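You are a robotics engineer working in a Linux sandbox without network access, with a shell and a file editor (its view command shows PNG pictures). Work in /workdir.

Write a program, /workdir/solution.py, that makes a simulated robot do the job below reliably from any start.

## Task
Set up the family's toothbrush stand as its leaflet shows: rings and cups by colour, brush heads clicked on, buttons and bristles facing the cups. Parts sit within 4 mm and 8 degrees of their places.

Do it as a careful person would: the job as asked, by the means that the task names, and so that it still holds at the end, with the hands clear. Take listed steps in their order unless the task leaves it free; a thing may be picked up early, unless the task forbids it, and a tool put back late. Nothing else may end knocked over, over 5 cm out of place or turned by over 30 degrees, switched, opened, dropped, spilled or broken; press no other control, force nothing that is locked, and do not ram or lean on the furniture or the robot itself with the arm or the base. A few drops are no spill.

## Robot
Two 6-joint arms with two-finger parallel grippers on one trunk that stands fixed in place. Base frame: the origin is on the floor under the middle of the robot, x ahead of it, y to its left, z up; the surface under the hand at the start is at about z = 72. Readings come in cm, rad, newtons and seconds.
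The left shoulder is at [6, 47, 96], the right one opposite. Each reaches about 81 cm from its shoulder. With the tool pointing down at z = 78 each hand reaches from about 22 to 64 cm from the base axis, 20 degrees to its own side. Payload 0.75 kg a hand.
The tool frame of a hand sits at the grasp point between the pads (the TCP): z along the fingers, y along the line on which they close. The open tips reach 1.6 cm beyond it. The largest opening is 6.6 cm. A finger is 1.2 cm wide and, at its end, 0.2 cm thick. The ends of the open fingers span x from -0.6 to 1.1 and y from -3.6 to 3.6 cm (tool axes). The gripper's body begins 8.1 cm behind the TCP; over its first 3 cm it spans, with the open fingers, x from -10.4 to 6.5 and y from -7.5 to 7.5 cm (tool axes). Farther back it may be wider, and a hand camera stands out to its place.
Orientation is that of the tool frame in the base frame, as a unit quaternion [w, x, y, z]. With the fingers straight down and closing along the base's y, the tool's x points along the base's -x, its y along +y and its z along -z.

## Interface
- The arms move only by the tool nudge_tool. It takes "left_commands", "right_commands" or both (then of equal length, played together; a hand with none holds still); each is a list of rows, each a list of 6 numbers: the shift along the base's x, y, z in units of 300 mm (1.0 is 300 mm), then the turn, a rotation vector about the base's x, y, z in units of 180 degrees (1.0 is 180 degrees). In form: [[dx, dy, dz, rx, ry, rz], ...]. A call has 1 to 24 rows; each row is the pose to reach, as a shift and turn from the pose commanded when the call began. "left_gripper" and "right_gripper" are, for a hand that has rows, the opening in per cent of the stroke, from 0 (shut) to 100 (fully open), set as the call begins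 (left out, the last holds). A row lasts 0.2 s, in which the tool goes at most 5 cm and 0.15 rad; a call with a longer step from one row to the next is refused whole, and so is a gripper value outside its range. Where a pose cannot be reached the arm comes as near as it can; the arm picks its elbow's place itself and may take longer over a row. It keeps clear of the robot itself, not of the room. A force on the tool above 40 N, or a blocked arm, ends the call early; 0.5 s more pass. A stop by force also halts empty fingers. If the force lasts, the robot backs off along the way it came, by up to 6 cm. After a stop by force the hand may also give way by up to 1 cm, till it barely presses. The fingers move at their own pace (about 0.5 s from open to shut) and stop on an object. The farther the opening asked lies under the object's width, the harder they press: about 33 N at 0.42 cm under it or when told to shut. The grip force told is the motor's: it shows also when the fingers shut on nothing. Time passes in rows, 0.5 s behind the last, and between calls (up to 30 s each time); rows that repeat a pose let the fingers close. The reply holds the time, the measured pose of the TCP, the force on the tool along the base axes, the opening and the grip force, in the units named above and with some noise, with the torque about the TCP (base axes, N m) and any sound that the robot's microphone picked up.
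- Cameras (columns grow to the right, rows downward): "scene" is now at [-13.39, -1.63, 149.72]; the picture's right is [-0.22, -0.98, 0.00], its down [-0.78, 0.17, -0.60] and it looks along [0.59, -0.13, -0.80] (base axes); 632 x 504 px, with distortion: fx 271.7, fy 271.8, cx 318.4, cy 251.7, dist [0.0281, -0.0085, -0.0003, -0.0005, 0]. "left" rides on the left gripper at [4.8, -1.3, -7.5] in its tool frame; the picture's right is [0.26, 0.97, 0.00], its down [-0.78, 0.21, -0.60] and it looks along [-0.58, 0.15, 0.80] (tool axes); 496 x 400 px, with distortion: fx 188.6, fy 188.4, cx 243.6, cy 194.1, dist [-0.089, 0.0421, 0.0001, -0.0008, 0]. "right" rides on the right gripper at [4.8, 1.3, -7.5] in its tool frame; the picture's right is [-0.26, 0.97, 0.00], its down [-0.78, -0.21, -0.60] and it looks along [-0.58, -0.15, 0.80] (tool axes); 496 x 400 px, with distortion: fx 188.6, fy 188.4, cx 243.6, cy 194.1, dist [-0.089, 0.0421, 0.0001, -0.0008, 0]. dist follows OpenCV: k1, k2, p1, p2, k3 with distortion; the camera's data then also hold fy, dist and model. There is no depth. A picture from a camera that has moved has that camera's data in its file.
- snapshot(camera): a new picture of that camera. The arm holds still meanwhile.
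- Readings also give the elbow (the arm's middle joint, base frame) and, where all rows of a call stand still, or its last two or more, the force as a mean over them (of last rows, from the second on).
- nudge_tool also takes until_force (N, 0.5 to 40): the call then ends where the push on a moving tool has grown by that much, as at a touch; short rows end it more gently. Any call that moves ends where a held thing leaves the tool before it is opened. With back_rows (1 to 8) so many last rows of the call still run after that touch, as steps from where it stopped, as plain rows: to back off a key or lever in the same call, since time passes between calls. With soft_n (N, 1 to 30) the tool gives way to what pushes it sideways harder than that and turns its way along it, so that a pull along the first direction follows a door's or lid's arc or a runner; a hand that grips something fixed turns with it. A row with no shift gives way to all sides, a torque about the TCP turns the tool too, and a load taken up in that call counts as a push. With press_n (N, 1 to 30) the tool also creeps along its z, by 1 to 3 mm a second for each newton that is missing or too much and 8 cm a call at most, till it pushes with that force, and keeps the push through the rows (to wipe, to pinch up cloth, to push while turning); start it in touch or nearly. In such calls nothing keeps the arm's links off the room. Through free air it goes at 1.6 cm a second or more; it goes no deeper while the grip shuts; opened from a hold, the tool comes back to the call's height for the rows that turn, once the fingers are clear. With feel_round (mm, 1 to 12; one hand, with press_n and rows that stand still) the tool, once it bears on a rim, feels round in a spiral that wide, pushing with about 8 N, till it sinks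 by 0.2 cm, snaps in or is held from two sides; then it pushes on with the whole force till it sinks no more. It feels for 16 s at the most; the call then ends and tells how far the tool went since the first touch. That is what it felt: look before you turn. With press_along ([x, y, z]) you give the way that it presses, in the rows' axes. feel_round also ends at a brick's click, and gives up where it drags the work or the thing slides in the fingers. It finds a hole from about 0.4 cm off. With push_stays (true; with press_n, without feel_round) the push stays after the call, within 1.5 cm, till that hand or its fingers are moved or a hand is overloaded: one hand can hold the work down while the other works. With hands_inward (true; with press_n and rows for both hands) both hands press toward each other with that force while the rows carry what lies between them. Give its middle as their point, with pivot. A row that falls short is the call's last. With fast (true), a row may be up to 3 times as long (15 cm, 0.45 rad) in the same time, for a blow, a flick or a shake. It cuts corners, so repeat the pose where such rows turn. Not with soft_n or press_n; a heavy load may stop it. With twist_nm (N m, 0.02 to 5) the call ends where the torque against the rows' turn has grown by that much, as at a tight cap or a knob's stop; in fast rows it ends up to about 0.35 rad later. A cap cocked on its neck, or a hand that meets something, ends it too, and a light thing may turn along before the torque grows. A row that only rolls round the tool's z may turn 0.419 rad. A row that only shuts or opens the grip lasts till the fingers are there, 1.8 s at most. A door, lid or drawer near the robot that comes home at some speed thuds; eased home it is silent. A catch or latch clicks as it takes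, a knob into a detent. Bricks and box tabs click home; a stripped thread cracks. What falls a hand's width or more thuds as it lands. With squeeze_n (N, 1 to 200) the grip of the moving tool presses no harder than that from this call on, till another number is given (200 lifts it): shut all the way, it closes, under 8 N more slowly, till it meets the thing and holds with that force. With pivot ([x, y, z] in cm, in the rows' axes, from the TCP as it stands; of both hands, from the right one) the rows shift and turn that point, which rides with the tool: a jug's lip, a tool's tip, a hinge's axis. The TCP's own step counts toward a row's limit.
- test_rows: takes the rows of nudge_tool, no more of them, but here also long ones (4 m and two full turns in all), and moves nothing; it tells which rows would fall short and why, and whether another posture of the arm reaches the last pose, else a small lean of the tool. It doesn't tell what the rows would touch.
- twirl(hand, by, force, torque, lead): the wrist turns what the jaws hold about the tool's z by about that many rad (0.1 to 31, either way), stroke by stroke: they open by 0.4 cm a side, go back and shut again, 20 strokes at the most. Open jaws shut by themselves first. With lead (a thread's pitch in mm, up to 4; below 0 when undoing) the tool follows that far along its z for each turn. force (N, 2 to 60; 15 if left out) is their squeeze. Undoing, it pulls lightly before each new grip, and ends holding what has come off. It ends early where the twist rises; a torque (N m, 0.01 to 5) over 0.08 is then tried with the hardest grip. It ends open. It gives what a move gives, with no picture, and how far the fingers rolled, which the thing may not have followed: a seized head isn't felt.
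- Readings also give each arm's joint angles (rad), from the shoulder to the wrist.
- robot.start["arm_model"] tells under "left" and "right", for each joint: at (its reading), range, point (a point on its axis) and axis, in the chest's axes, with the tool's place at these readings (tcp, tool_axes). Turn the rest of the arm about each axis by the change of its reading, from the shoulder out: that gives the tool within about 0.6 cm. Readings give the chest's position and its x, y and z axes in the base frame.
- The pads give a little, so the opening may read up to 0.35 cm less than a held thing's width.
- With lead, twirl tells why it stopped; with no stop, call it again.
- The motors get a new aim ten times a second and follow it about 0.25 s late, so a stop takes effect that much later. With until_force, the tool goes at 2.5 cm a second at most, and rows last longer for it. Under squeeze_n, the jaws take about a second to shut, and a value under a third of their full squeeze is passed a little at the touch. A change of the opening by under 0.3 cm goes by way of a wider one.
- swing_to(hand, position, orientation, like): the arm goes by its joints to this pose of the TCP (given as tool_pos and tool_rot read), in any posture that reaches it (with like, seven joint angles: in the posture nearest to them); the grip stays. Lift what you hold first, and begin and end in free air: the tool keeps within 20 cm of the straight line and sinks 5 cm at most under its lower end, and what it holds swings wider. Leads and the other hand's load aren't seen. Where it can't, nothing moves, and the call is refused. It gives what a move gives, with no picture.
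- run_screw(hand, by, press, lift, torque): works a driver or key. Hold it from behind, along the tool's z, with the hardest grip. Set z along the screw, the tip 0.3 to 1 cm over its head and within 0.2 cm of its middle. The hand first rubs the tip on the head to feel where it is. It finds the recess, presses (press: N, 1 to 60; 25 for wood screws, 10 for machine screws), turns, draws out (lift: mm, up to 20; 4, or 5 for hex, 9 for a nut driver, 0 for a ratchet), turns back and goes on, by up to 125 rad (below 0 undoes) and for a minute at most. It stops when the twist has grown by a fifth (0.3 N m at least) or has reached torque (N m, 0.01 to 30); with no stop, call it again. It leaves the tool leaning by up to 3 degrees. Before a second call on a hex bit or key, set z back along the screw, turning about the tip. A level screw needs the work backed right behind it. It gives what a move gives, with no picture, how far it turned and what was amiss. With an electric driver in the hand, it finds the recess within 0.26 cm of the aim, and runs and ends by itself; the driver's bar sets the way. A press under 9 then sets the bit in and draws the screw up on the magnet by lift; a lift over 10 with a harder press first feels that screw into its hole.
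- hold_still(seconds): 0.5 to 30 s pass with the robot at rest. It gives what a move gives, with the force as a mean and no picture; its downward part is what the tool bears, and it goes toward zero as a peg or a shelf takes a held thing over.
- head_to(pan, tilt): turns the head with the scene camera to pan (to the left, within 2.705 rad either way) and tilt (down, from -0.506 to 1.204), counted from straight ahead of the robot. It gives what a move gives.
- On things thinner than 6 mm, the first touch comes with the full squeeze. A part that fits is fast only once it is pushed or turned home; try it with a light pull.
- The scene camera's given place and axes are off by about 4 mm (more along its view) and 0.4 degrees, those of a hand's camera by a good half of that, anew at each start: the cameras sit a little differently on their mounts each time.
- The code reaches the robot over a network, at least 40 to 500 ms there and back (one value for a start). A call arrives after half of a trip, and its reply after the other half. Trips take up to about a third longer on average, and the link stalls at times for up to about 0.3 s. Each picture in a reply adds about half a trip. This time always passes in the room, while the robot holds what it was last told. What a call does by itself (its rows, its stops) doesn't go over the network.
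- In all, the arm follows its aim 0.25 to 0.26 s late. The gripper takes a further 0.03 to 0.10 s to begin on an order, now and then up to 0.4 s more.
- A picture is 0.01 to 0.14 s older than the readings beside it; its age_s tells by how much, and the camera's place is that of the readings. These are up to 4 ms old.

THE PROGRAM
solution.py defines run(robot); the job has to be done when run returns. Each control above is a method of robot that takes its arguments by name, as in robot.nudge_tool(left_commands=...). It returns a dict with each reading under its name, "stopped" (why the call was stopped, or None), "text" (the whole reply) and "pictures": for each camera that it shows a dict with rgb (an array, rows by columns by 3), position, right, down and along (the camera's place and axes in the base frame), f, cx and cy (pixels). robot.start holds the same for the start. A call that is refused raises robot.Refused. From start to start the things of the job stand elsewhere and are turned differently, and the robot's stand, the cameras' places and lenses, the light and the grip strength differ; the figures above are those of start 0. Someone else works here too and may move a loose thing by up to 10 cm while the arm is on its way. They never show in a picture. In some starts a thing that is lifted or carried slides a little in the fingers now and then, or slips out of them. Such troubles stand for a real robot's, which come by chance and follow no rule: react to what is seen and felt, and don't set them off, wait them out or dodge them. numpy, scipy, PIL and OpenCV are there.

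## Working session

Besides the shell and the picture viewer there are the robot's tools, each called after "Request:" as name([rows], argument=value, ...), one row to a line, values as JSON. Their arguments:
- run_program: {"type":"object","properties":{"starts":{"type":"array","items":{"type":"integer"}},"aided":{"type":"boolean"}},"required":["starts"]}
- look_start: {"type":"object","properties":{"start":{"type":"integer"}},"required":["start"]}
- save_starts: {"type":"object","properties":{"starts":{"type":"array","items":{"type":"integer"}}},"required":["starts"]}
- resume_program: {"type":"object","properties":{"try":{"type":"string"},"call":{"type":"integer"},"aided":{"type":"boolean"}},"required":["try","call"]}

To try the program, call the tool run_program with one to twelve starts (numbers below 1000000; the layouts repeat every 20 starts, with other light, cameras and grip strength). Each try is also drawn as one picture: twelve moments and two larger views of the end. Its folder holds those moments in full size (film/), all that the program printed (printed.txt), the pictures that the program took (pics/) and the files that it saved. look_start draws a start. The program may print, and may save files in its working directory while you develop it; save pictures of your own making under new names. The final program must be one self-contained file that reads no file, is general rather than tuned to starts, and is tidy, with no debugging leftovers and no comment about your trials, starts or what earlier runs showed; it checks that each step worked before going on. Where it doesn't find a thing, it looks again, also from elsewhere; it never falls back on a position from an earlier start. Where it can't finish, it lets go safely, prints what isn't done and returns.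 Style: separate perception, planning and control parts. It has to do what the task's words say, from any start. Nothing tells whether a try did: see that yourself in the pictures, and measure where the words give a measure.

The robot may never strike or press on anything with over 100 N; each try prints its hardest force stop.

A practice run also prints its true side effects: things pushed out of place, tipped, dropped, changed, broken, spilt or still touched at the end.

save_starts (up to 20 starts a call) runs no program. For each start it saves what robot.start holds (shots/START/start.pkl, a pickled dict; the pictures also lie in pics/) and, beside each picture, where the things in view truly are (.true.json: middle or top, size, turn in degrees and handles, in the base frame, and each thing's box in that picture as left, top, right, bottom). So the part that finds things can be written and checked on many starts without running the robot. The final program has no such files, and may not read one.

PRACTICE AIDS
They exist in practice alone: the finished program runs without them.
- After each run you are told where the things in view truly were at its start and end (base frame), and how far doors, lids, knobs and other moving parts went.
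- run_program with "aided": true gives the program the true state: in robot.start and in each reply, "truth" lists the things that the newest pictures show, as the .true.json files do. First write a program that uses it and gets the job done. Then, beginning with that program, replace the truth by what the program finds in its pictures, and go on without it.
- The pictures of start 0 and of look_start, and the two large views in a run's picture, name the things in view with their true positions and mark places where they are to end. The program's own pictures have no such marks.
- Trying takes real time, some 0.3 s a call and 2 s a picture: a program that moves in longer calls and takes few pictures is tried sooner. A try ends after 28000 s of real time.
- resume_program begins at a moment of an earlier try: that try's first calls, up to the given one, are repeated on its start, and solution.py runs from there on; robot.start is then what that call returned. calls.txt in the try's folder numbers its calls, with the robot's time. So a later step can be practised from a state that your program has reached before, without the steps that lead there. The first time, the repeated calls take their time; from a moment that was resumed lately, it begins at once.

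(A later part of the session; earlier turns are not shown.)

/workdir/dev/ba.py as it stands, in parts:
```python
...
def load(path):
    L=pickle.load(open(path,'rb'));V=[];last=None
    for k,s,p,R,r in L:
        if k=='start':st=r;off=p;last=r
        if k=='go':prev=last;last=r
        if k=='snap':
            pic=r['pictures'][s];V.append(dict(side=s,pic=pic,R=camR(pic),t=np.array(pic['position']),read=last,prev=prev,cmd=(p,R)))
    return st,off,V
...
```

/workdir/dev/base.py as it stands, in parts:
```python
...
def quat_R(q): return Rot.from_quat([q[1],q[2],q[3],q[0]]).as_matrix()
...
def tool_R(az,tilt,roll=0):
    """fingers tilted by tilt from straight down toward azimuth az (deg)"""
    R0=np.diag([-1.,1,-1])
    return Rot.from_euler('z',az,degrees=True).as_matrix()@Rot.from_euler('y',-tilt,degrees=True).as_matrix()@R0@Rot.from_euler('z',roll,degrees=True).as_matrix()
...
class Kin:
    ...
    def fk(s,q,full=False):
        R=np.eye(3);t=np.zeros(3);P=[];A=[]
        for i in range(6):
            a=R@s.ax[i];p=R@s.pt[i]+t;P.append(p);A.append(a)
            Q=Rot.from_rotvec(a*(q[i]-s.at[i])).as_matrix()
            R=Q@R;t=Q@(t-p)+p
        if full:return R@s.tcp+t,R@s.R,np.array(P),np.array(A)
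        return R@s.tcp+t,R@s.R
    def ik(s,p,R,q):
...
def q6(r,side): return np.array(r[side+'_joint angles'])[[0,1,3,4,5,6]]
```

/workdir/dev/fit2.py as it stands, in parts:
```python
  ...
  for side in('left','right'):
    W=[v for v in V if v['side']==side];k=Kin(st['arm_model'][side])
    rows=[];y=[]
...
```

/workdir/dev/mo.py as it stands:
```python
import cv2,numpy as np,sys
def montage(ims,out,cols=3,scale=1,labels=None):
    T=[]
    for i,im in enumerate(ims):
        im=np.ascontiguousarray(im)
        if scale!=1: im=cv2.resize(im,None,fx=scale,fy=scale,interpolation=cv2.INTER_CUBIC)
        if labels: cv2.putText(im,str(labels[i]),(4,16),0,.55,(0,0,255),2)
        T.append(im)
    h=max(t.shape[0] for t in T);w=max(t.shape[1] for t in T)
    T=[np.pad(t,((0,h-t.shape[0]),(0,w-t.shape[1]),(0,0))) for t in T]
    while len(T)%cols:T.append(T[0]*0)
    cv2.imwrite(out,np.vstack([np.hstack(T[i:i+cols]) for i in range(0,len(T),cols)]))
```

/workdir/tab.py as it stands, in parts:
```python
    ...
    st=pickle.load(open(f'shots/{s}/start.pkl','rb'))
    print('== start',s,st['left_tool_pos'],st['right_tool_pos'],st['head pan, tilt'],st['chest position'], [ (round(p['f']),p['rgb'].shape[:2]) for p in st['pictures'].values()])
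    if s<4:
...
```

Request:
run_program(starts=[0])

```text
start 0: the program ran to its end; ended at 252 s after 191 calls; force stops 0; side effects: none; picture: runs/005_start0/film.png
truly, at the start (base frame, cm): toothbrush handle middle [57.5, 22.0, 80.1], turned -65.0 degrees; blue name ring middle [27.2, -0.8, 73.0], turned -31.0 degrees; blue rinsing cup middle [42.8, -25.4, 76.8], turned -102.0 degrees; toothbrush handle middle [57.5, -20.5, 80.1], turned -130.0 degrees; pink name ring middle [25.7, 8.6, 72.4], turned 111.0 degrees; pink rinsing cup middle [29.2, 19.7, 76.8], turned -80.0 degrees; toothbrush handle middle [52.0, 27.2, 80.1], turned -105.0 degrees; green name ring middle [26.7, -6.8, 72.4], turned 157.0 degrees; green rinsing cup middle [38.7, 24.5, 76.8], turned 154.0 degrees; toothbrush handle middle [52.0, -25.2, 80.1], turned -35.0 degrees; yellow name ring middle [33.9, 3.0, 73.3], turned 28.0 degrees; yellow rinsing cup middle [32.3, -13.6, 76.8], turned 99.0 degrees; orange toothpaste tube middle [39.5, -17.1, 79.2], turned -4.0 degrees; brush head middle [38.3, 11.6, 76.7], turned -120.0 degrees; brush head middle [38.3, 4.4, 76.7], turned -70.0 degrees; brush head middle [38.4, -2.7, 76.7], turned -40.0 degrees
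truly, at the end (base frame, cm): toothbrush handle middle [57.5, 22.0, 80.1], turned -65.0 degrees; blue name ring middle [27.2, -0.8, 73.0], turned -31.0 degrees; blue rinsing cup middle [42.8, -25.4, 76.8], turned -102.0 degrees; toothbrush handle middle [57.5, -20.5, 80.1], turned -130.0 degrees; pink name ring middle [25.7, 8.6, 72.4], turned 111.0 degrees; pink rinsing cup middle [29.2, 19.7, 76.8], turned -80.0 degrees; toothbrush handle middle [52.0, 27.2, 80.1], turned -105.0 degrees; green name ring middle [26.7, -6.8, 72.4], turned 157.0 degrees; green rinsing cup middle [38.7, 24.5, 76.8], turned 154.0 degrees; toothbrush handle middle [52.0, -25.2, 80.1], turned -35.0 degrees; yellow name ring middle [33.9, 3.0, 73.3], turned 28.0 degrees; yellow rinsing cup middle [32.3, -13.6, 76.8], turned 99.0 degrees; orange toothpaste tube middle [39.5, -17.1, 79.2], turned -4.0 degrees; brush head middle [38.3, 11.6, 76.7], turned -120.0 degrees; brush head middle [38.3, 4.4, 76.7], turned -70.0 degrees; brush head middle [38.4, -2.7, 76.7], turned -40.0 degrees
```

```bash
cd /workdir; python3 - <<'E'
import sys;sys.path.insert(0,'/workdir/dev')
from base import *;from mo import *
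L=pickle.load(open('/workdir/runs/005_start0/log.pkl','rb'))
S=[r['pictures'][s] for k,s,p,R,r in L if k=='snap' and s!='scene']
print(len(S))
for name,idx in (('a',range(0,12)),('b',range(12,len(S)))):
  montage([S[i]['rgb'][::-1,::-1,::-1] for i in idx],f'/workdir/pics/{name}.png',4,1,list(idx))
E
```

```text
26
```

View /workdir/pics/a.png

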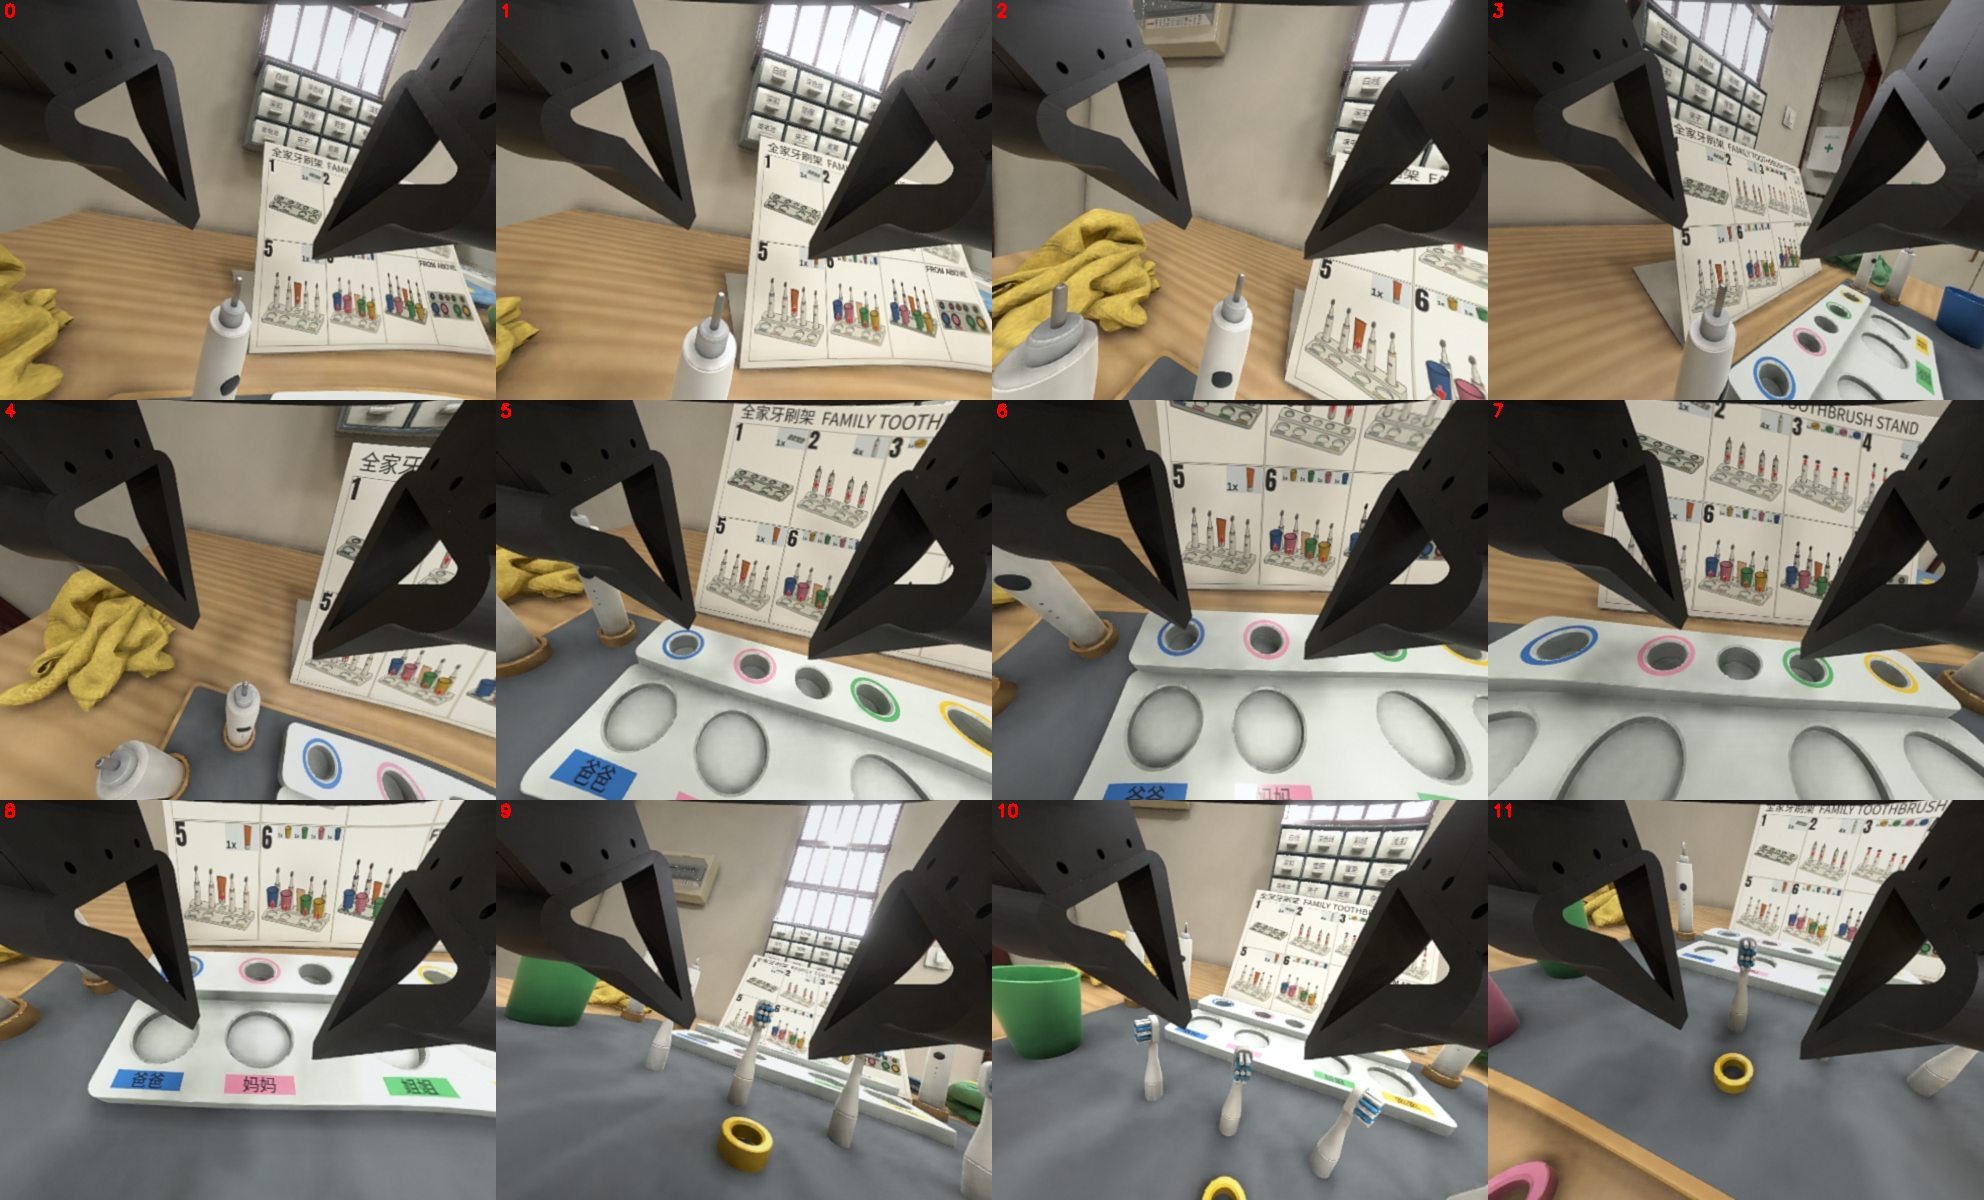

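View /workdir/pics/b.png

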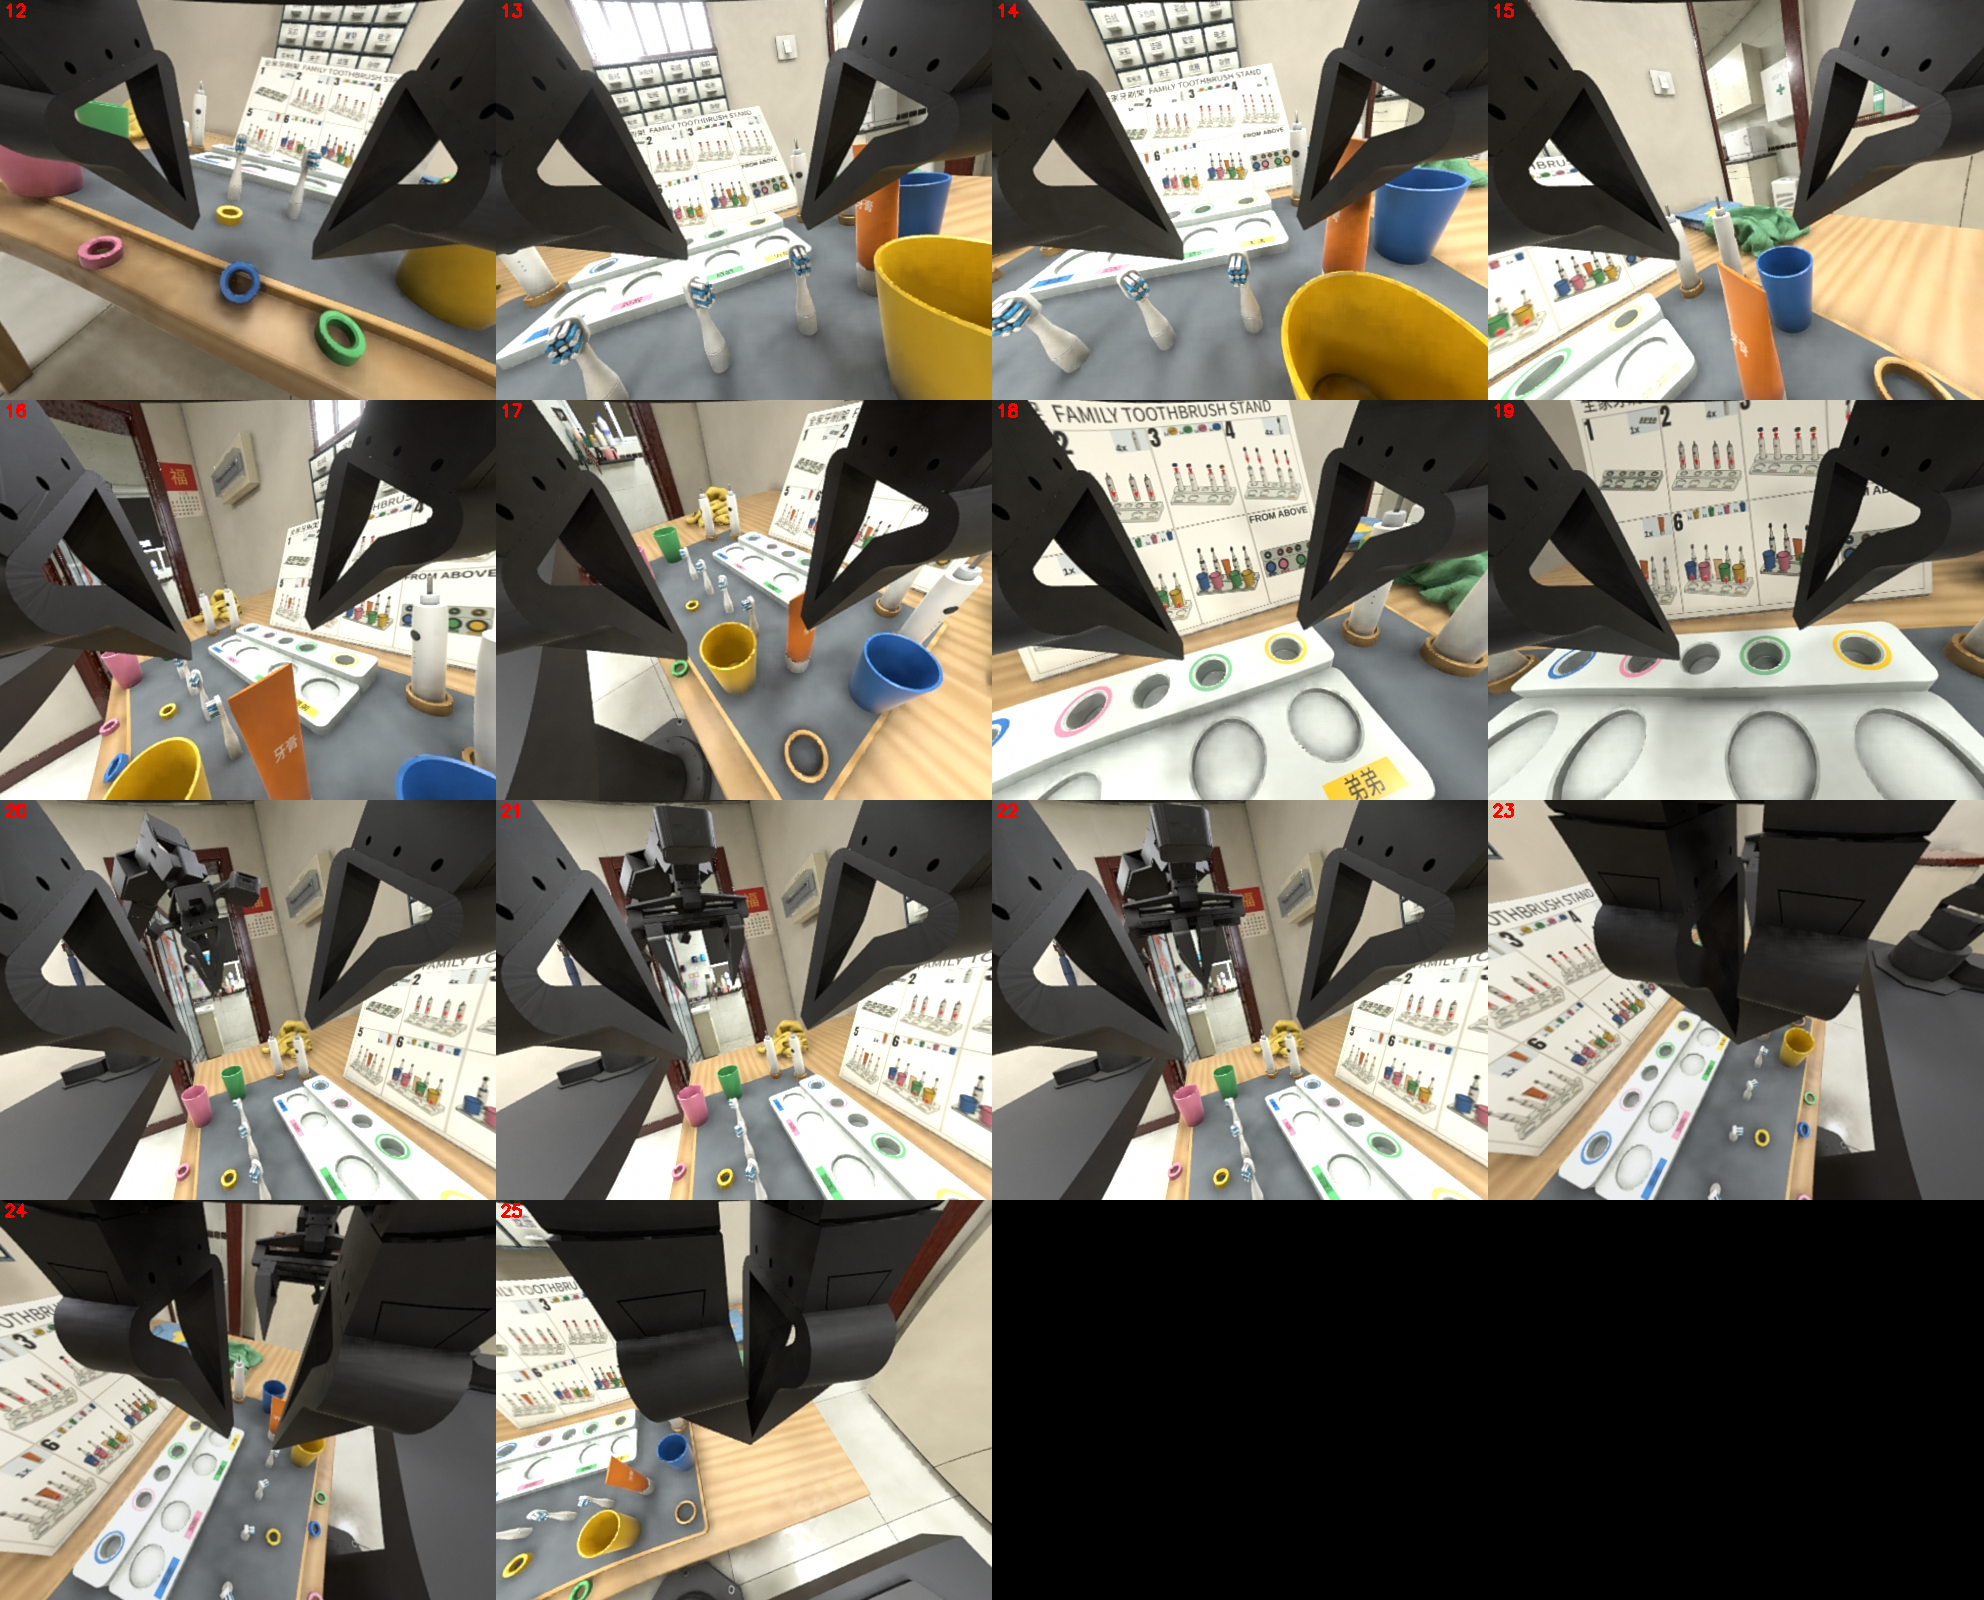

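```bash
cd /workdir; python3 -c "import matplotlib" ; python3 - <<'E'
import sys;sys.path.insert(0,'/workdir/dev')
from base import *;import cv2
L=pickle.load(open('/workdir/runs/005_start0/log.pkl','rb'))
st=L[0][4];k=Kin(st['arm_model']['left'])
C=[];Q=[];Q2=[];F=[]
for kk,s,p,R,r in L:
    if kk=='fine':
        q=q6(r,s);C.append(k.ik(p,R,q)[0]);Q.append(q);Q2.append(k.ik(np.array(r['left_tool_pos']),quat_R(r['left_tool_rot']),q)[0]);F.append(r['left_contact_force'])
C=np.array(C);Q=np.array(Q);Q2=np.array(Q2)
print((Q-Q2).std(0),(Q-Q2).mean(0))
im=np.full((1200,1300,3),255,np.uint8)
for j in range(6):
    m=C[:,j].mean();sc=90/np.abs(C[:,j]-m).max()
    for A,col in((C,(0,0,255)),(Q2,(255,0,0))):
        pts=np.c_[np.arange(len(A))*10+10,100+200*j-(A[:,j]-m)*sc].astype(np.int32);cv2.polylines(im,[pts],False,col)
        for x in pts:cv2.circle(im,tuple(int(v) for v in x),2,col,-1)
    cv2.putText(im,'q%d +-%.0f mrad'%(j+1,90/sc*1000),(5,200*j+15),0,.5,(0,0,0))
cv2.imwrite('/workdir/pics/a.png',im)
np.set_printoptions(precision=1,suppress=True,linewidth=150)
for i in list(range(72,96))+list(range(118,126)):print(i,(Q2[i]-C[i])*1000,(Q2[i]-Q2[i-1])*1000,F[i])
E
```

```text
[0.00064217 0.00073314 0.00132114 0.00220012 0.00151044 0.00244265] [ 4.39064165e-06 -3.41765154e-04  3.69297040e-04 -4.57058270e-04
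 -4.16551177e-04  5.68713702e-04]
72 [  20.8  -35.6   97.3  -83.4 -137.3  171. ] [ -0.1   0.6  -0.1 -14.1  -6.3   2. ] [3.0, -3.2, 0.9]
73 [  16.9  -30.1   94.9  -82.8 -134.5  165.6] [  0.1  -0.5   6.1  -7.    4.9 -10.5] [5.2, -2.9, 0.2]
74 [  13.   -25.7   94.6  -74.5 -138.1  169. ] [-0.  -1.5  7.9  0.7 -1.5 -1.5] [6.2, -5.4, 0.3]
75 [  12.3  -19.8   99.8  -76.8 -138.1  164.8] [ 3.2  0.1 13.3 -9.7  1.9 -9. ] [6.8, -6.0, -1.2]
76 [  10.7  -21.   101.5  -72.4 -137.5  158.1] [  2.1  -6.8   9.7  -2.9   2.6 -11.3] [6.3, -6.7, -0.1]
77 [  11.   -22.   102.1  -72.2 -138.1  160. ] [ 4.  -6.6  8.5 -6.9  1.4 -2.7] [7.8, -7.6, -0.3]
78 [  10.9  -19.7   98.3  -72.6 -136.8  163.9] [ 3.5 -3.1  3.8 -7.3  3.2 -0.5] [6.8, -7.0, -0.8]
79 [   8.6  -18.3   90.4  -59.8 -127.2  151. ] [  1.2  -4.   -0.5   6.   11.4 -17.3] [6.9, -6.3, -0.8]
80 [   9.1  -19.2   92.9  -66.  -132.2  154.4] [  4.   -6.1   9.9 -12.9  -3.2  -0.9] [6.8, -5.6, -1.0]
81 [   7.1  -19.3   96.1  -54.2 -138.1  146.7] [  1.4  -5.2  10.3   5.3  -4.1 -11.9] [6.6, -5.8, -1.0]
82 [  10.2  -18.1   91.8  -68.  -133.2  160. ] [  6.4  -3.8   2.8 -20.3   6.6   9.2] [4.8, -4.6, -2.2]
83 [   6.4  -21.5   95.9  -48.8 -136.6  145. ] [ -0.5  -8.3  11.   13.   -1.7 -19.1] [6.9, -7.4, -0.8]
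84 [   7.5  -31.4   93.2  -60.7 -133.9  145.3] [  2.1   0.2   8.1 -15.1   7.3  15.3] [4.3, -4.2, -0.2]
85 [   9.6  -41.3   99.8  -65.  -137.6  153.1] [ 3.1 -0.  17.1 -7.5  0.8 22.5] [2.5, -2.7, 0.1]
86 [   8.8  -50.3   99.6  -61.2 -135.1  151.1] [ 0.1  0.6 10.1  0.7  6.9 12.3] [1.1, -0.7, 1.8]
87 [  10.1  -51.7   97.7  -70.6 -132.1  158.7] [  2.3   8.1   8.2 -12.4   7.4  21.7] [0.8, 0.3, 2.1]
88 [  12.   -50.7   98.   -71.8 -126.3  160.5] [ 2.8 10.3 10.2 -4.1 10.  15.5] [-0.1, 0.8, 1.4]
89 [  11.4  -53.4   95.6  -72.6 -129.   158.5] [ 0.3  6.5  7.3 -3.7  1.5 11.6] [1.0, -0.1, 1.7]
90 [  12.7  -55.5   98.3  -76.3 -128.   163.7] [ 2.2  6.8 12.3 -6.6  5.1 18.4] [1.3, 0.4, 2.4]
91 [  13.8  -56.4  100.7  -76.3 -129.5  164.2] [ 2.   7.9 11.7 -2.8  2.5 13.6] [0.2, -1.3, 1.7]
92 [  14.2  -53.6   98.1  -78.3 -122.1  166.7] [ 1.2 11.3  6.6 -4.7 11.2 15.2] [-1.0, 1.9, 1.3]
93 [  13.3  -57.9  101.5  -75.6 -129.2  161.4] [ 0.1  4.1 12.3 -0.  -3.2  7.2] [1.1, -0.7, 2.2]
94 [  16.1  -54.4   99.8  -87.1 -129.1  177.5] [  3.6  11.7   7.1 -14.1   3.8  28.3] [-1.1, -0.4, 1.1]
95 [  15.7  -54.7   98.6  -79.3 -125.4  169. ] [0.4 7.8 7.4 5.2 7.4 3.5] [-0.4, 0.8, 2.1]
118 [  35.2   -3.    88.9 -117.6 -125.5  192.1] [ -1.9 -10.   -3.5   9.7  -4.8   2.3] [-1.1, -0.5, -2.3]
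119 [  37.1   -1.    82.6 -134.8 -125.4  212.1] [ -0.5  -5.2 -14.1  -8.2  -3.2  30.1] [3.5, -3.3, -0.5]
120 [  37.6   -2.3   81.7 -137.4 -125.6  213.7] [ 0.5 -1.2 -0.9 -2.6 -0.3  1.6] [4.3, -3.3, -0.7]
121 [  36.4   -2.8   81.4 -134.5 -127.2  210.9] [-1.2 -0.6 -0.4  2.9 -1.6 -2.8] [3.5, -3.6, -0.3]
122 [  35.3   -5.1   82.5 -129.4 -128.3  206.6] [-1.1 -2.2  1.2  5.  -1.1 -4.3] [3.6, -2.7, -0.2]
123 [  35.5   -5.9   82.4 -131.9 -128.7  208.2] [ 0.2 -0.8 -0.2 -2.4 -0.4  1.6] [3.1, -2.0, -1.2]
124 [  34.9   -7.    83.  -132.6 -130.6  207.7] [-0.7 -1.1  0.7 -0.7 -2.  -0.5] [2.4, -3.5, 0.1]
125 [  34.4   -8.    82.9 -130.9 -130.7  208.6] [-0.5 -1.  -0.1  1.7 -0.   0.9] [3.0, -3.2, -0.9]Traceback (most recent call last):
  File "<string>", line 1, in <module>
    import matplotlib
ModuleNotFoundError: No module named 'matplotlib'
```

View /workdir/pics/a.png

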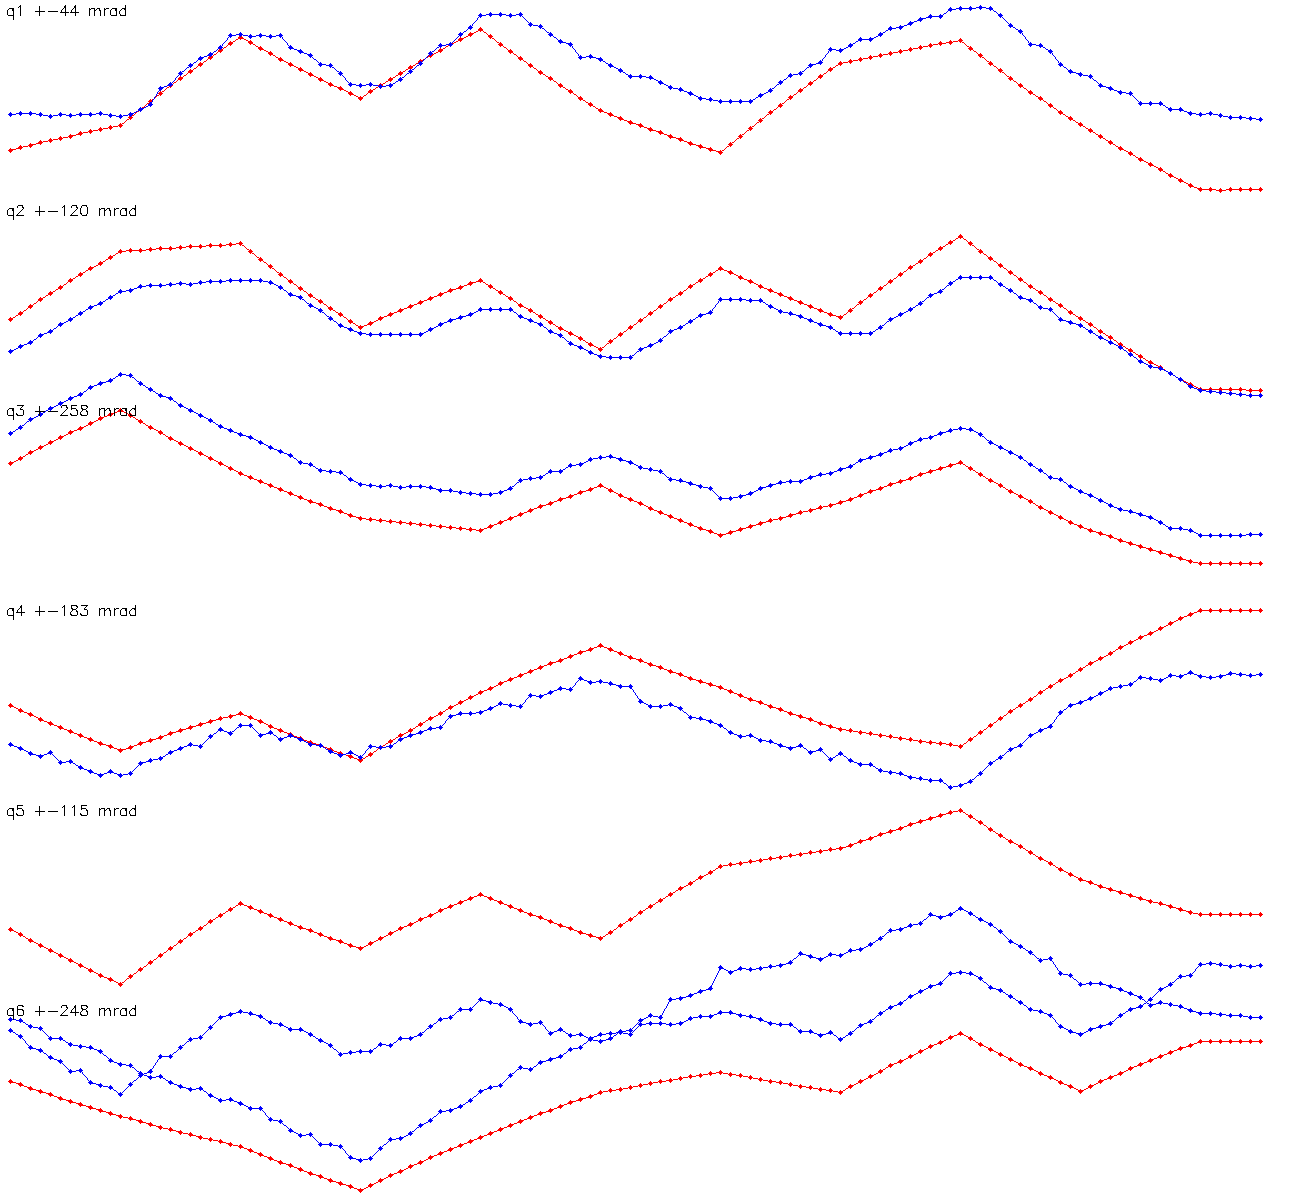

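```bash
cd /workdir; python3 - <<'E'
import sys;sys.path.insert(0,'/workdir/dev')
from base import *;import cv2
np.set_printoptions(precision=1,suppress=True,linewidth=170)
L=pickle.load(open('/workdir/runs/005_start0/log.pkl','rb'))
st=L[0][4];K={s:Kin(st['arm_model'][s]) for s in('left','right')}
for kk,s,p,R,r in L:
    if kk=='go':
        k=K[s];q=q6(r,s);c,ok=k.ik(p,R,q);pp,RR,P,A=k.fk(q,True)
        tau=np.cross(A,pp-P)@r[s+'_contact_force']/100+A@r[s+'_ft_torque']
        extra=[x for x in r['text'].split('\n') if not x.startswith(('t:','left_','right_','chest','head','left joints','right joints'))]
        print(s[0],p,ok,(q-c)*1000,q.round(1),tau,extra)
E
```

```text
l [ 30.  38. 105.] True [ -2.6  10.  -27.6   4.8  11.1  -3.8] [ 0.4 -0.3  1.9  0.   1.5  0.4] [ 0.1 -0.3 -1.4  0.2 -0.7  0.1] []
r [ 30. -38. 105.] True [  8.4  10.3 -22.5   1.7   9.8  12.3] [ 0.4 -0.3  1.9  0.   1.5  0.4] [-0.1 -0.2 -1.8 -0.  -1.1  0.1] []
l [48. 24. 98.] True [-10.1  -6.5   7.   46.5   8.2 -49. ] [ 0.5  0.1  1.9 -0.2  0.5  0.4] [-0.4  0.9  2.3  0.1  1.2  0.1] []
l [58.  21.8 91. ] True [ -4.2  -4.4  17.6  79.7  -6.4 -92.9] [ 0.5  0.4  1.7 -0.3  0.3  0.4] [ 0.2 -0.2  1.6  0.   0.8 -0. ] []
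l [60.  21.  90.5] True [ -3.3  -3.8  16.5  65.8  -9.5 -67.5] [ 0.5  0.5  1.6 -0.3  0.3  0.3] [-0.2  0.3  1.8  0.1  0.9  0.1] []
l [57.5 22.  91. ] True [ -5.7  -7.8  18.6  -0.1 -11.7  -6.8] [ 0.6  0.5  1.6 -0.9  0.7  1.4] [-0.8 -0.4  1.4  0.2  1.  -0. ] []
l [58.5 21.  90.5] True [-2.3  1.2  2.7 14.3 27.4 -7.7] [ 0.3  0.5  1.5  0.9  0.6 -1.3] [ 1.  -0.2  1.8 -0.1  1.1  0.1] []
l [59. 22. 92.] True [ -8.4  -8.9  26.1   9.5 -18.2  -7.8] [ 0.5  0.8  0.8 -0.1  1.4  0.5] [-0.   1.2  2.9  0.1  2.3 -0.1] []
l [48.  8. 98.] True [  1.7  15.   12.9   1.7 -18.2  -7.2] [ 0.9  0.6  1.1 -0.4  1.1  1. ] [ 0.8 -0.1 -2.2 -0.1 -1.8 -0. ] []
l [54.  7. 84.] True [  9.1 -12.5  36.   -6.2 -19.1  12.1] [ 0.8  0.9  0.8 -0.3  1.1  0.9] [-0.1 -0.3  0.6  0.1  0.8  0. ] []
l [55.  9. 81.] False [  28.4   82.6 -155.9  -44.1    8.7  114.3] [ 0.7  1.2  0.3 -0.   1.5  0.4] [-0.4 -0.4  0.1 -0.2  0.5  0. ] ['left hand out of reach, approached as far as the arm can: row 4 (row 4: joint 2 at its end (1 is at the shoulder); short by 0.9 cm and 0.122 rad)']
l [56.  2. 82.] False [  24.4  -57.7  487.1  -72.5 -417.5  178.4] [ 0.8  1.2  0.5 -0.2  1.1  0.6] [ 0.8 -0.8 -2.5  0.1 -2.6 -0.1] []
l [50.  7. 80.] True [  28.2 -108.9  253.8  -52.2 -203.5  127.2] [ 0.8  1.   0.8 -0.1  1.3  0.5] [ 0.1 -1.  -3.  -0.  -2.6  0. ] []
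l [42.  5. 92.] True [  40.4   -1.2   45.3 -110.7  -38.9  169. ] [ 1.   0.6  1.2 -0.4  1.1  1.2] [ 1.  -0.1 -2.5 -0.1 -2.1 -0. ] []
l [33.   4.4 88. ] True [  40.9   13.5    2.2 -106.    60.8  172.7] [ 1.3  0.5  1.7 -1.1  1.   2. ] [ 0.  -0.6 -1.  -0.4 -0.4 -0.1] []
l [35.   4.4 78.5] True [ 35.7  17.6   1.3 -64.6  84.7 134. ] [ 1.3  0.8  1.7 -1.4  1.   2.4] [-0.6 -0.6  1.1  0.4  0.9 -0. ] []
l [38.   4.4 84. ] True [  47.3   16.3   30.  -135.8   21.9  212.5] [ 1.1  0.6  1.5 -0.8  0.9  1.7] [ 0.1  1.6  0.8  0.3 -0.2  0. ] []
l [35.  3. 77.] True [  51.7  -31.9   55.5 -145.    -8.8  229.4] [ 1.1  0.7  1.4 -0.4  0.9  1.5] [ 0.  -0.2  1.1  0.2  0.9  0. ] []
l [28. -1. 77.] True [  43.6  -11.3   25.5 -122.9   36.8  192.2] [ 1.3  0.8  1.4 -0.7  0.9  1.8] [-0.6 -0.5  1.2  0.2  1.1  0. ] []
l [ 30.  10. 100.] True [  63.     2.7   17.  -102.4   -9.3  163.7] [ 1.1  0.2  1.5 -0.3  1.3  1.3] [0.2 1.6 1.3 0.3 0.1 0. ] []
l [ 30.  38. 105.] True [ 62.4 -62.    9.4 -49.2 -35.9 145.2] [ 0.4 -0.4  2.  -0.   1.5  0.5] [ 0.3 -0.2 -1.3  0.2 -0.8  0.1] []
r [ 35. -10. 100.] True [-3.7 -6.3 12.7 -1.5 -5.7 -6.1] [ 1.   0.3  1.4 -0.1  1.4  1. ] [ 0.3  0.8  2.4  0.3  1.5 -0.1] []
r [37. -6. 84.] True [ -1.8 -13.4  13.9 -15.9  -6.4   8. ] [ 1.2  0.6  1.7 -0.9  0.8  1.8] [-0.6 -1.2 -1.2 -0.5 -0.  -0. ] []
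r [ 38. -10.  84.] True [  4.4   7.9  10.8 -21.4  -4.9  21.5] [ 1.   0.5  1.8 -0.7  0.6  1.4] [ 0.4  0.9 -1.2 -0.1 -0.9  0.1] []
r [ 36. -12.  95.] True [  0.7   9.3  21.6 -13.3   0.5  12.3] [ 1.1  0.2  1.8 -0.6  1.   1.3] [ 0.   1.3  0.8  0.2 -0.1  0. ] []
r [ 39.5 -17.   89.5] True [  6.3 -11.4  22.  -19.   -0.1   1.6] [ 1.   0.4  1.8 -0.8  1.1  1.9] [-0.3  0.1  1.5  0.4  0.9 -0. ] []
r [ 39.5 -17.   89.5] True [-6.1 -5.5  6.5 -0.1 26.4  3.9] [ 0.5  0.2  2.1  1.   0.5 -1.5] [ 0.4 -0.   1.5 -0.2  0.7  0. ] []
r [ 32. -19.  90.] True [-12.8   6.    2.1  26.3  17.7 -27.6] [ 0.8  0.1  2.   0.1  0.9 -0.5] [-0.2  1.4  1.3 -0.2  0.2 -0. ] []
r [ 45. -10.  97.] True [ -8.3  -5.9  19.2   0.1  -9.3 -11.2] [ 0.8  0.4  1.3 -0.2  1.1  0.7] [-0.5  1.   2.5  0.1  1.6 -0. ] []
r [54. -7. 84.] True [  4.1 -12.   38.2  -4.2 -15.6   0. ] [ 0.8  0.9  0.8 -0.3  1.1  0.9] [-0.8  1.1  3.   0.   2.4 -0. ] []
r [55. -3. 82.] True [  0.6 -14.9  45.7   5.6 -22.3   1.9] [ 0.8  1.1  0.6 -0.1  1.1  0.5] [-0.2  1.2  2.6  0.1  2.6  0. ] []
r [ 45. -10. 100.] True [ -6.3  19.1   3.3   7.8 -12.1 -10.6] [ 0.8  0.5  1.2 -0.2  1.2  0.7] [-0.3 -0.1 -2.4 -0.3 -2.  -0.1] []
r [ 40. -14. 100.] True [ -0.8  10.6 -19.8   7.3  29.4  10.7] [ 0.5  0.2  1.7  0.9  1.  -1.5] [ 0.5 -0.9 -0.3  0.2  0.2  0.1] []
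l [ 40.   6. 103.] True [ 39.6 -46.3  66.9 -89.6 -62.9  98.3] [ 0.9  0.7  0.6 -0.1  1.8  1. ] [ 0.   1.5  2.7  0.1  2.3 -0. ] []
l [ 40.   4. 103.] False [ -6.8 -28.2  30.   65.6 -59.8 103. ] [ 0.9  0.8  0.3  0.1  1.9 -0.6] [ 0.   1.   1.5 -0.1  1.5  0.1] []
l [ 40.   4. 103.] False [ -7.8   2.8 -34.   68.6 -24.8 103. ] [ 0.9  0.9  0.3  0.1  1.9 -0.6] [0.2 0.5 0.8 0.  1.  0.1] []
l [ 40.   4. 103.] False [ -7.8  16.8 -74.   70.6   2.2 103. ] [ 0.9  0.9  0.2  0.1  2.  -0.6] [ 0.5 -0.2  0.3  0.1  0.7 -0. ] []
r [ 30. -38. 105.] True [ 2.4  6.3 -4.5  9.7  7.8 -4.7] [ 0.4 -0.3  1.9  0.   1.5  0.4] [ 0.   0.8  0.9  0.  -0.  -0. ] []
l [54.  6. 95.] True [  18.7  -40.8   83.   -68.8 -128.4  154.9] [ 0.8  0.5  1.3 -0.2  0.5  0.4] [ 0.9 -1.2 -1.   0.1 -0.3 -0.1] []
```

```bash
cd /workdir
cat dev/base.py > solution.py; cat >> solution.py <<'E'
def run(robot):
    S=('left','right');D=[]
    P={s:np.array(robot.start[s+'_tool_pos']) for s in S};RR={s:quat_R(robot.start[s+'_tool_rot']) for s in S}
    M=np.diag([1.,-1,1])
    def play(poses,tag):
        a={}
        for s in S:
            ps=poses[s]
            a[s+'_commands']=[[float(x) for x in np.r_[(p-P[s])/30,Rot.from_matrix(R@RR[s].T).as_rotvec()/np.pi]] for p,R in ps]
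            P[s],RR[s]=ps[-1]
        r=robot.nudge_tool(**a)
        if r['stopped'] or 'reach' in r['text']:print(tag,r['text'])
        D.append((tag,poses,{k:v for k,v in r.items() if k not in('text','truth')}))
    def go(T,n=14):
        play({s:[(P[s]+(T[s][0]-P[s])*min(1,i/n),Rot.from_rotvec(Rot.from_matrix(T[s][1]@RR[s].T).as_rotvec()*min(1,i/n)).as_matrix()@RR[s]) for i in range(1,n+2)] for s in S},'go')
    rng=np.random.default_rng(0)
    for T in ({'left':(np.array([55,13,95.]),tool_R(-25,40)),'right':(np.array([30,-20,92.]),tool_R(20,30))},
              {'left':(np.array([32,22,92.]),tool_R(-20,5)),'right':(np.array([58,-8,94.]),tool_R(35,45))}):
        go(T)
        for ax in range(6):
            for k in [1,2,3,4,5,6,7,6,5,4,3,2,1,0,-1,-2,-3,-4,-5,-6,-7,-5,-3,-1,0]:
                d=np.zeros(6);d[ax]=k*(.2 if ax<3 else .008)
                play({s:[(T[s][0]+d[:3],Rot.from_rotvec(d[3:]).as_matrix()@T[s][1])] for s in S},'st%d'%ax)
        for rep in range(12):
            d=rng.normal(size=3);d*=2/np.linalg.norm(d)
            play({s:[(T[s][0]+d,T[s][1])]*2+[T[s]]*3 for s in S},'ret')
            if rep%3==0:
                for k in range(3):
                    r=robot.hold_still(seconds=3);D.append(('hold',{s:[T[s]] for s in S},{k:v for k,v in r.items() if k not in('text','truth')}))
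            else:
                per=2 if rep%3==1 else 4
                u=np.array([.6,.8,.9]);
                play({s:[(T[s][0]+u*[1,1 if s=='left' else -1,1]*(1-i/23)*(1.6 if per==2 else 1)*(1 if i%per<per/2 else -1),T[s][1]) for i in range(24)] for s in S},'dither%d'%per)
    pickle.dump((robot.start['arm_model'],D),open('id.pkl','wb'))
E
```

```text
(no output)
```

Request:
run_program(starts=[0,5])

```text
start 0: the program ran to its end; ended at 506 s after 366 calls; force stops 0; side effects: none; picture: runs/006_start0/film.png
truly, at the start (base frame, cm): toothbrush handle middle [57.5, 22.0, 80.1], turned -65.0 degrees; blue name ring middle [27.2, -0.8, 73.0], turned -31.0 degrees; blue rinsing cup middle [42.8, -25.4, 76.8], turned -102.0 degrees; toothbrush handle middle [57.5, -20.5, 80.1], turned -130.0 degrees; pink name ring middle [25.7, 8.6, 72.4], turned 111.0 degrees; pink rinsing cup middle [29.2, 19.7, 76.8], turned -80.0 degrees; toothbrush handle middle [52.0, 27.2, 80.1], turned -105.0 degrees; green name ring middle [26.7, -6.8, 72.4], turned 157.0 degrees; green rinsing cup middle [38.7, 24.5, 76.8], turned 154.0 degrees; toothbrush handle middle [52.0, -25.2, 80.1], turned -35.0 degrees; yellow name ring middle [33.9, 3.0, 73.3], turned 28.0 degrees; yellow rinsing cup middle [32.3, -13.6, 76.8], turned 99.0 degrees; orange toothpaste tube middle [39.5, -17.1, 79.2], turned -4.0 degrees; brush head middle [38.3, 11.6, 76.7], turned -120.0 degrees; brush head middle [38.3, 4.4, 76.7], turned -70.0 degrees; brush head middle [38.4, -2.7, 76.7], turned -40.0 degrees
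truly, at the end (base frame, cm): toothbrush handle middle [57.5, 22.0, 80.1], turned -65.0 degrees; blue name ring middle [27.2, -0.8, 73.0], turned -31.0 degrees; blue rinsing cup middle [42.8, -25.4, 76.8], turned -102.0 degrees; toothbrush handle middle [57.5, -20.5, 80.1], turned -130.0 degrees; pink name ring middle [25.7, 8.6, 72.4], turned 111.0 degrees; pink rinsing cup middle [29.2, 19.7, 76.8], turned -80.0 degrees; toothbrush handle middle [52.0, 27.2, 80.1], turned -105.0 degrees; green name ring middle [26.7, -6.8, 72.4], turned 157.0 degrees; green rinsing cup middle [38.7, 24.5, 76.8], turned 154.0 degrees; toothbrush handle middle [52.0, -25.2, 80.1], turned -35.0 degrees; yellow name ring middle [33.9, 3.0, 73.3], turned 28.0 degrees; yellow rinsing cup middle [32.3, -13.6, 76.8], turned 99.0 degrees; orange toothpaste tube middle [39.5, -17.1, 79.2], turned -4.0 degrees; brush head middle [38.3, 11.6, 76.7], turned -120.0 degrees; brush head middle [38.3, 4.4, 76.7], turned -70.0 degrees; brush head middle [38.4, -2.7, 76.7], turned -40.0 degrees

start 5: the program ran to its end; ended at 444 s after 366 calls; force stops 0; side effects: none; picture: runs/006_start5/film.png
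truly, at the start (base frame, cm): toothbrush handle middle [62.5, 12.0, 80.1], turned -65.0 degrees; blue name ring middle [31.6, -12.7, 72.4], turned 71.0 degrees; blue rinsing cup middle [54.0, -46.9, 75.9], turned -64.0 degrees; toothbrush handle middle [62.5, -30.5, 80.1], turned -130.0 degrees; pink name ring middle [33.6, 2.9, 73.3], turned -159.0 degrees; pink rinsing cup middle [35.3, 13.4, 76.8], turned 124.0 degrees; toothbrush handle middle [57.0, 17.2, 80.1], turned -105.0 degrees; green name ring middle [39.0, -16.1, 73.3], turned -104.0 degrees; green rinsing cup middle [46.5, 15.5, 76.8], turned -90.0 degrees; toothbrush handle middle [57.0, -35.2, 80.1], turned -35.0 degrees; yellow name ring middle [30.9, -3.5, 72.4], turned -123.0 degrees; yellow rinsing cup middle [34.7, -24.1, 76.8], turned -10.0 degrees; orange toothpaste tube middle [48.9, -30.8, 79.2], turned 107.0 degrees; brush head middle [43.3, 1.6, 76.7], turned -120.0 degrees; brush head middle [43.3, -5.6, 76.7], turned -70.0 degrees; brush head middle [43.4, -12.7, 76.7], turned -40.0 degrees
truly, at the end (base frame, cm): toothbrush handle middle [62.5, 12.0, 80.1], turned -65.0 degrees; blue name ring middle [31.6, -12.7, 72.4], turned 71.0 degrees; blue rinsing cup middle [54.0, -46.9, 75.9], turned -64.0 degrees; toothbrush handle middle [62.5, -30.5, 80.1], turned -130.0 degrees; pink name ring middle [33.6, 2.9, 73.3], turned -159.0 degrees; pink rinsing cup middle [35.3, 13.4, 76.8], turned 124.0 degrees; toothbrush handle middle [57.0, 17.2, 80.1], turned -105.0 degrees; green name ring middle [39.0, -16.1, 73.3], turned -104.0 degrees; green rinsing cup middle [46.5, 15.5, 76.8], turned -90.0 degrees; toothbrush handle middle [57.0, -35.2, 80.1], turned -35.0 degrees; yellow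 name ring middle [30.9, -3.5, 72.4], turned -123.0 degrees; yellow rinsing cup middle [34.7, -24.1, 76.8], turned -10.0 degrees; orange toothpaste tube middle [48.9, -30.8, 79.2], turned 107.0 degrees; brush head middle [43.3, 1.6, 76.7], turned -120.0 degrees; brush head middle [43.3, -5.6, 76.7], turned -70.0 degrees; brush head middle [43.4, -12.7, 76.7], turned -40.0 degrees
```

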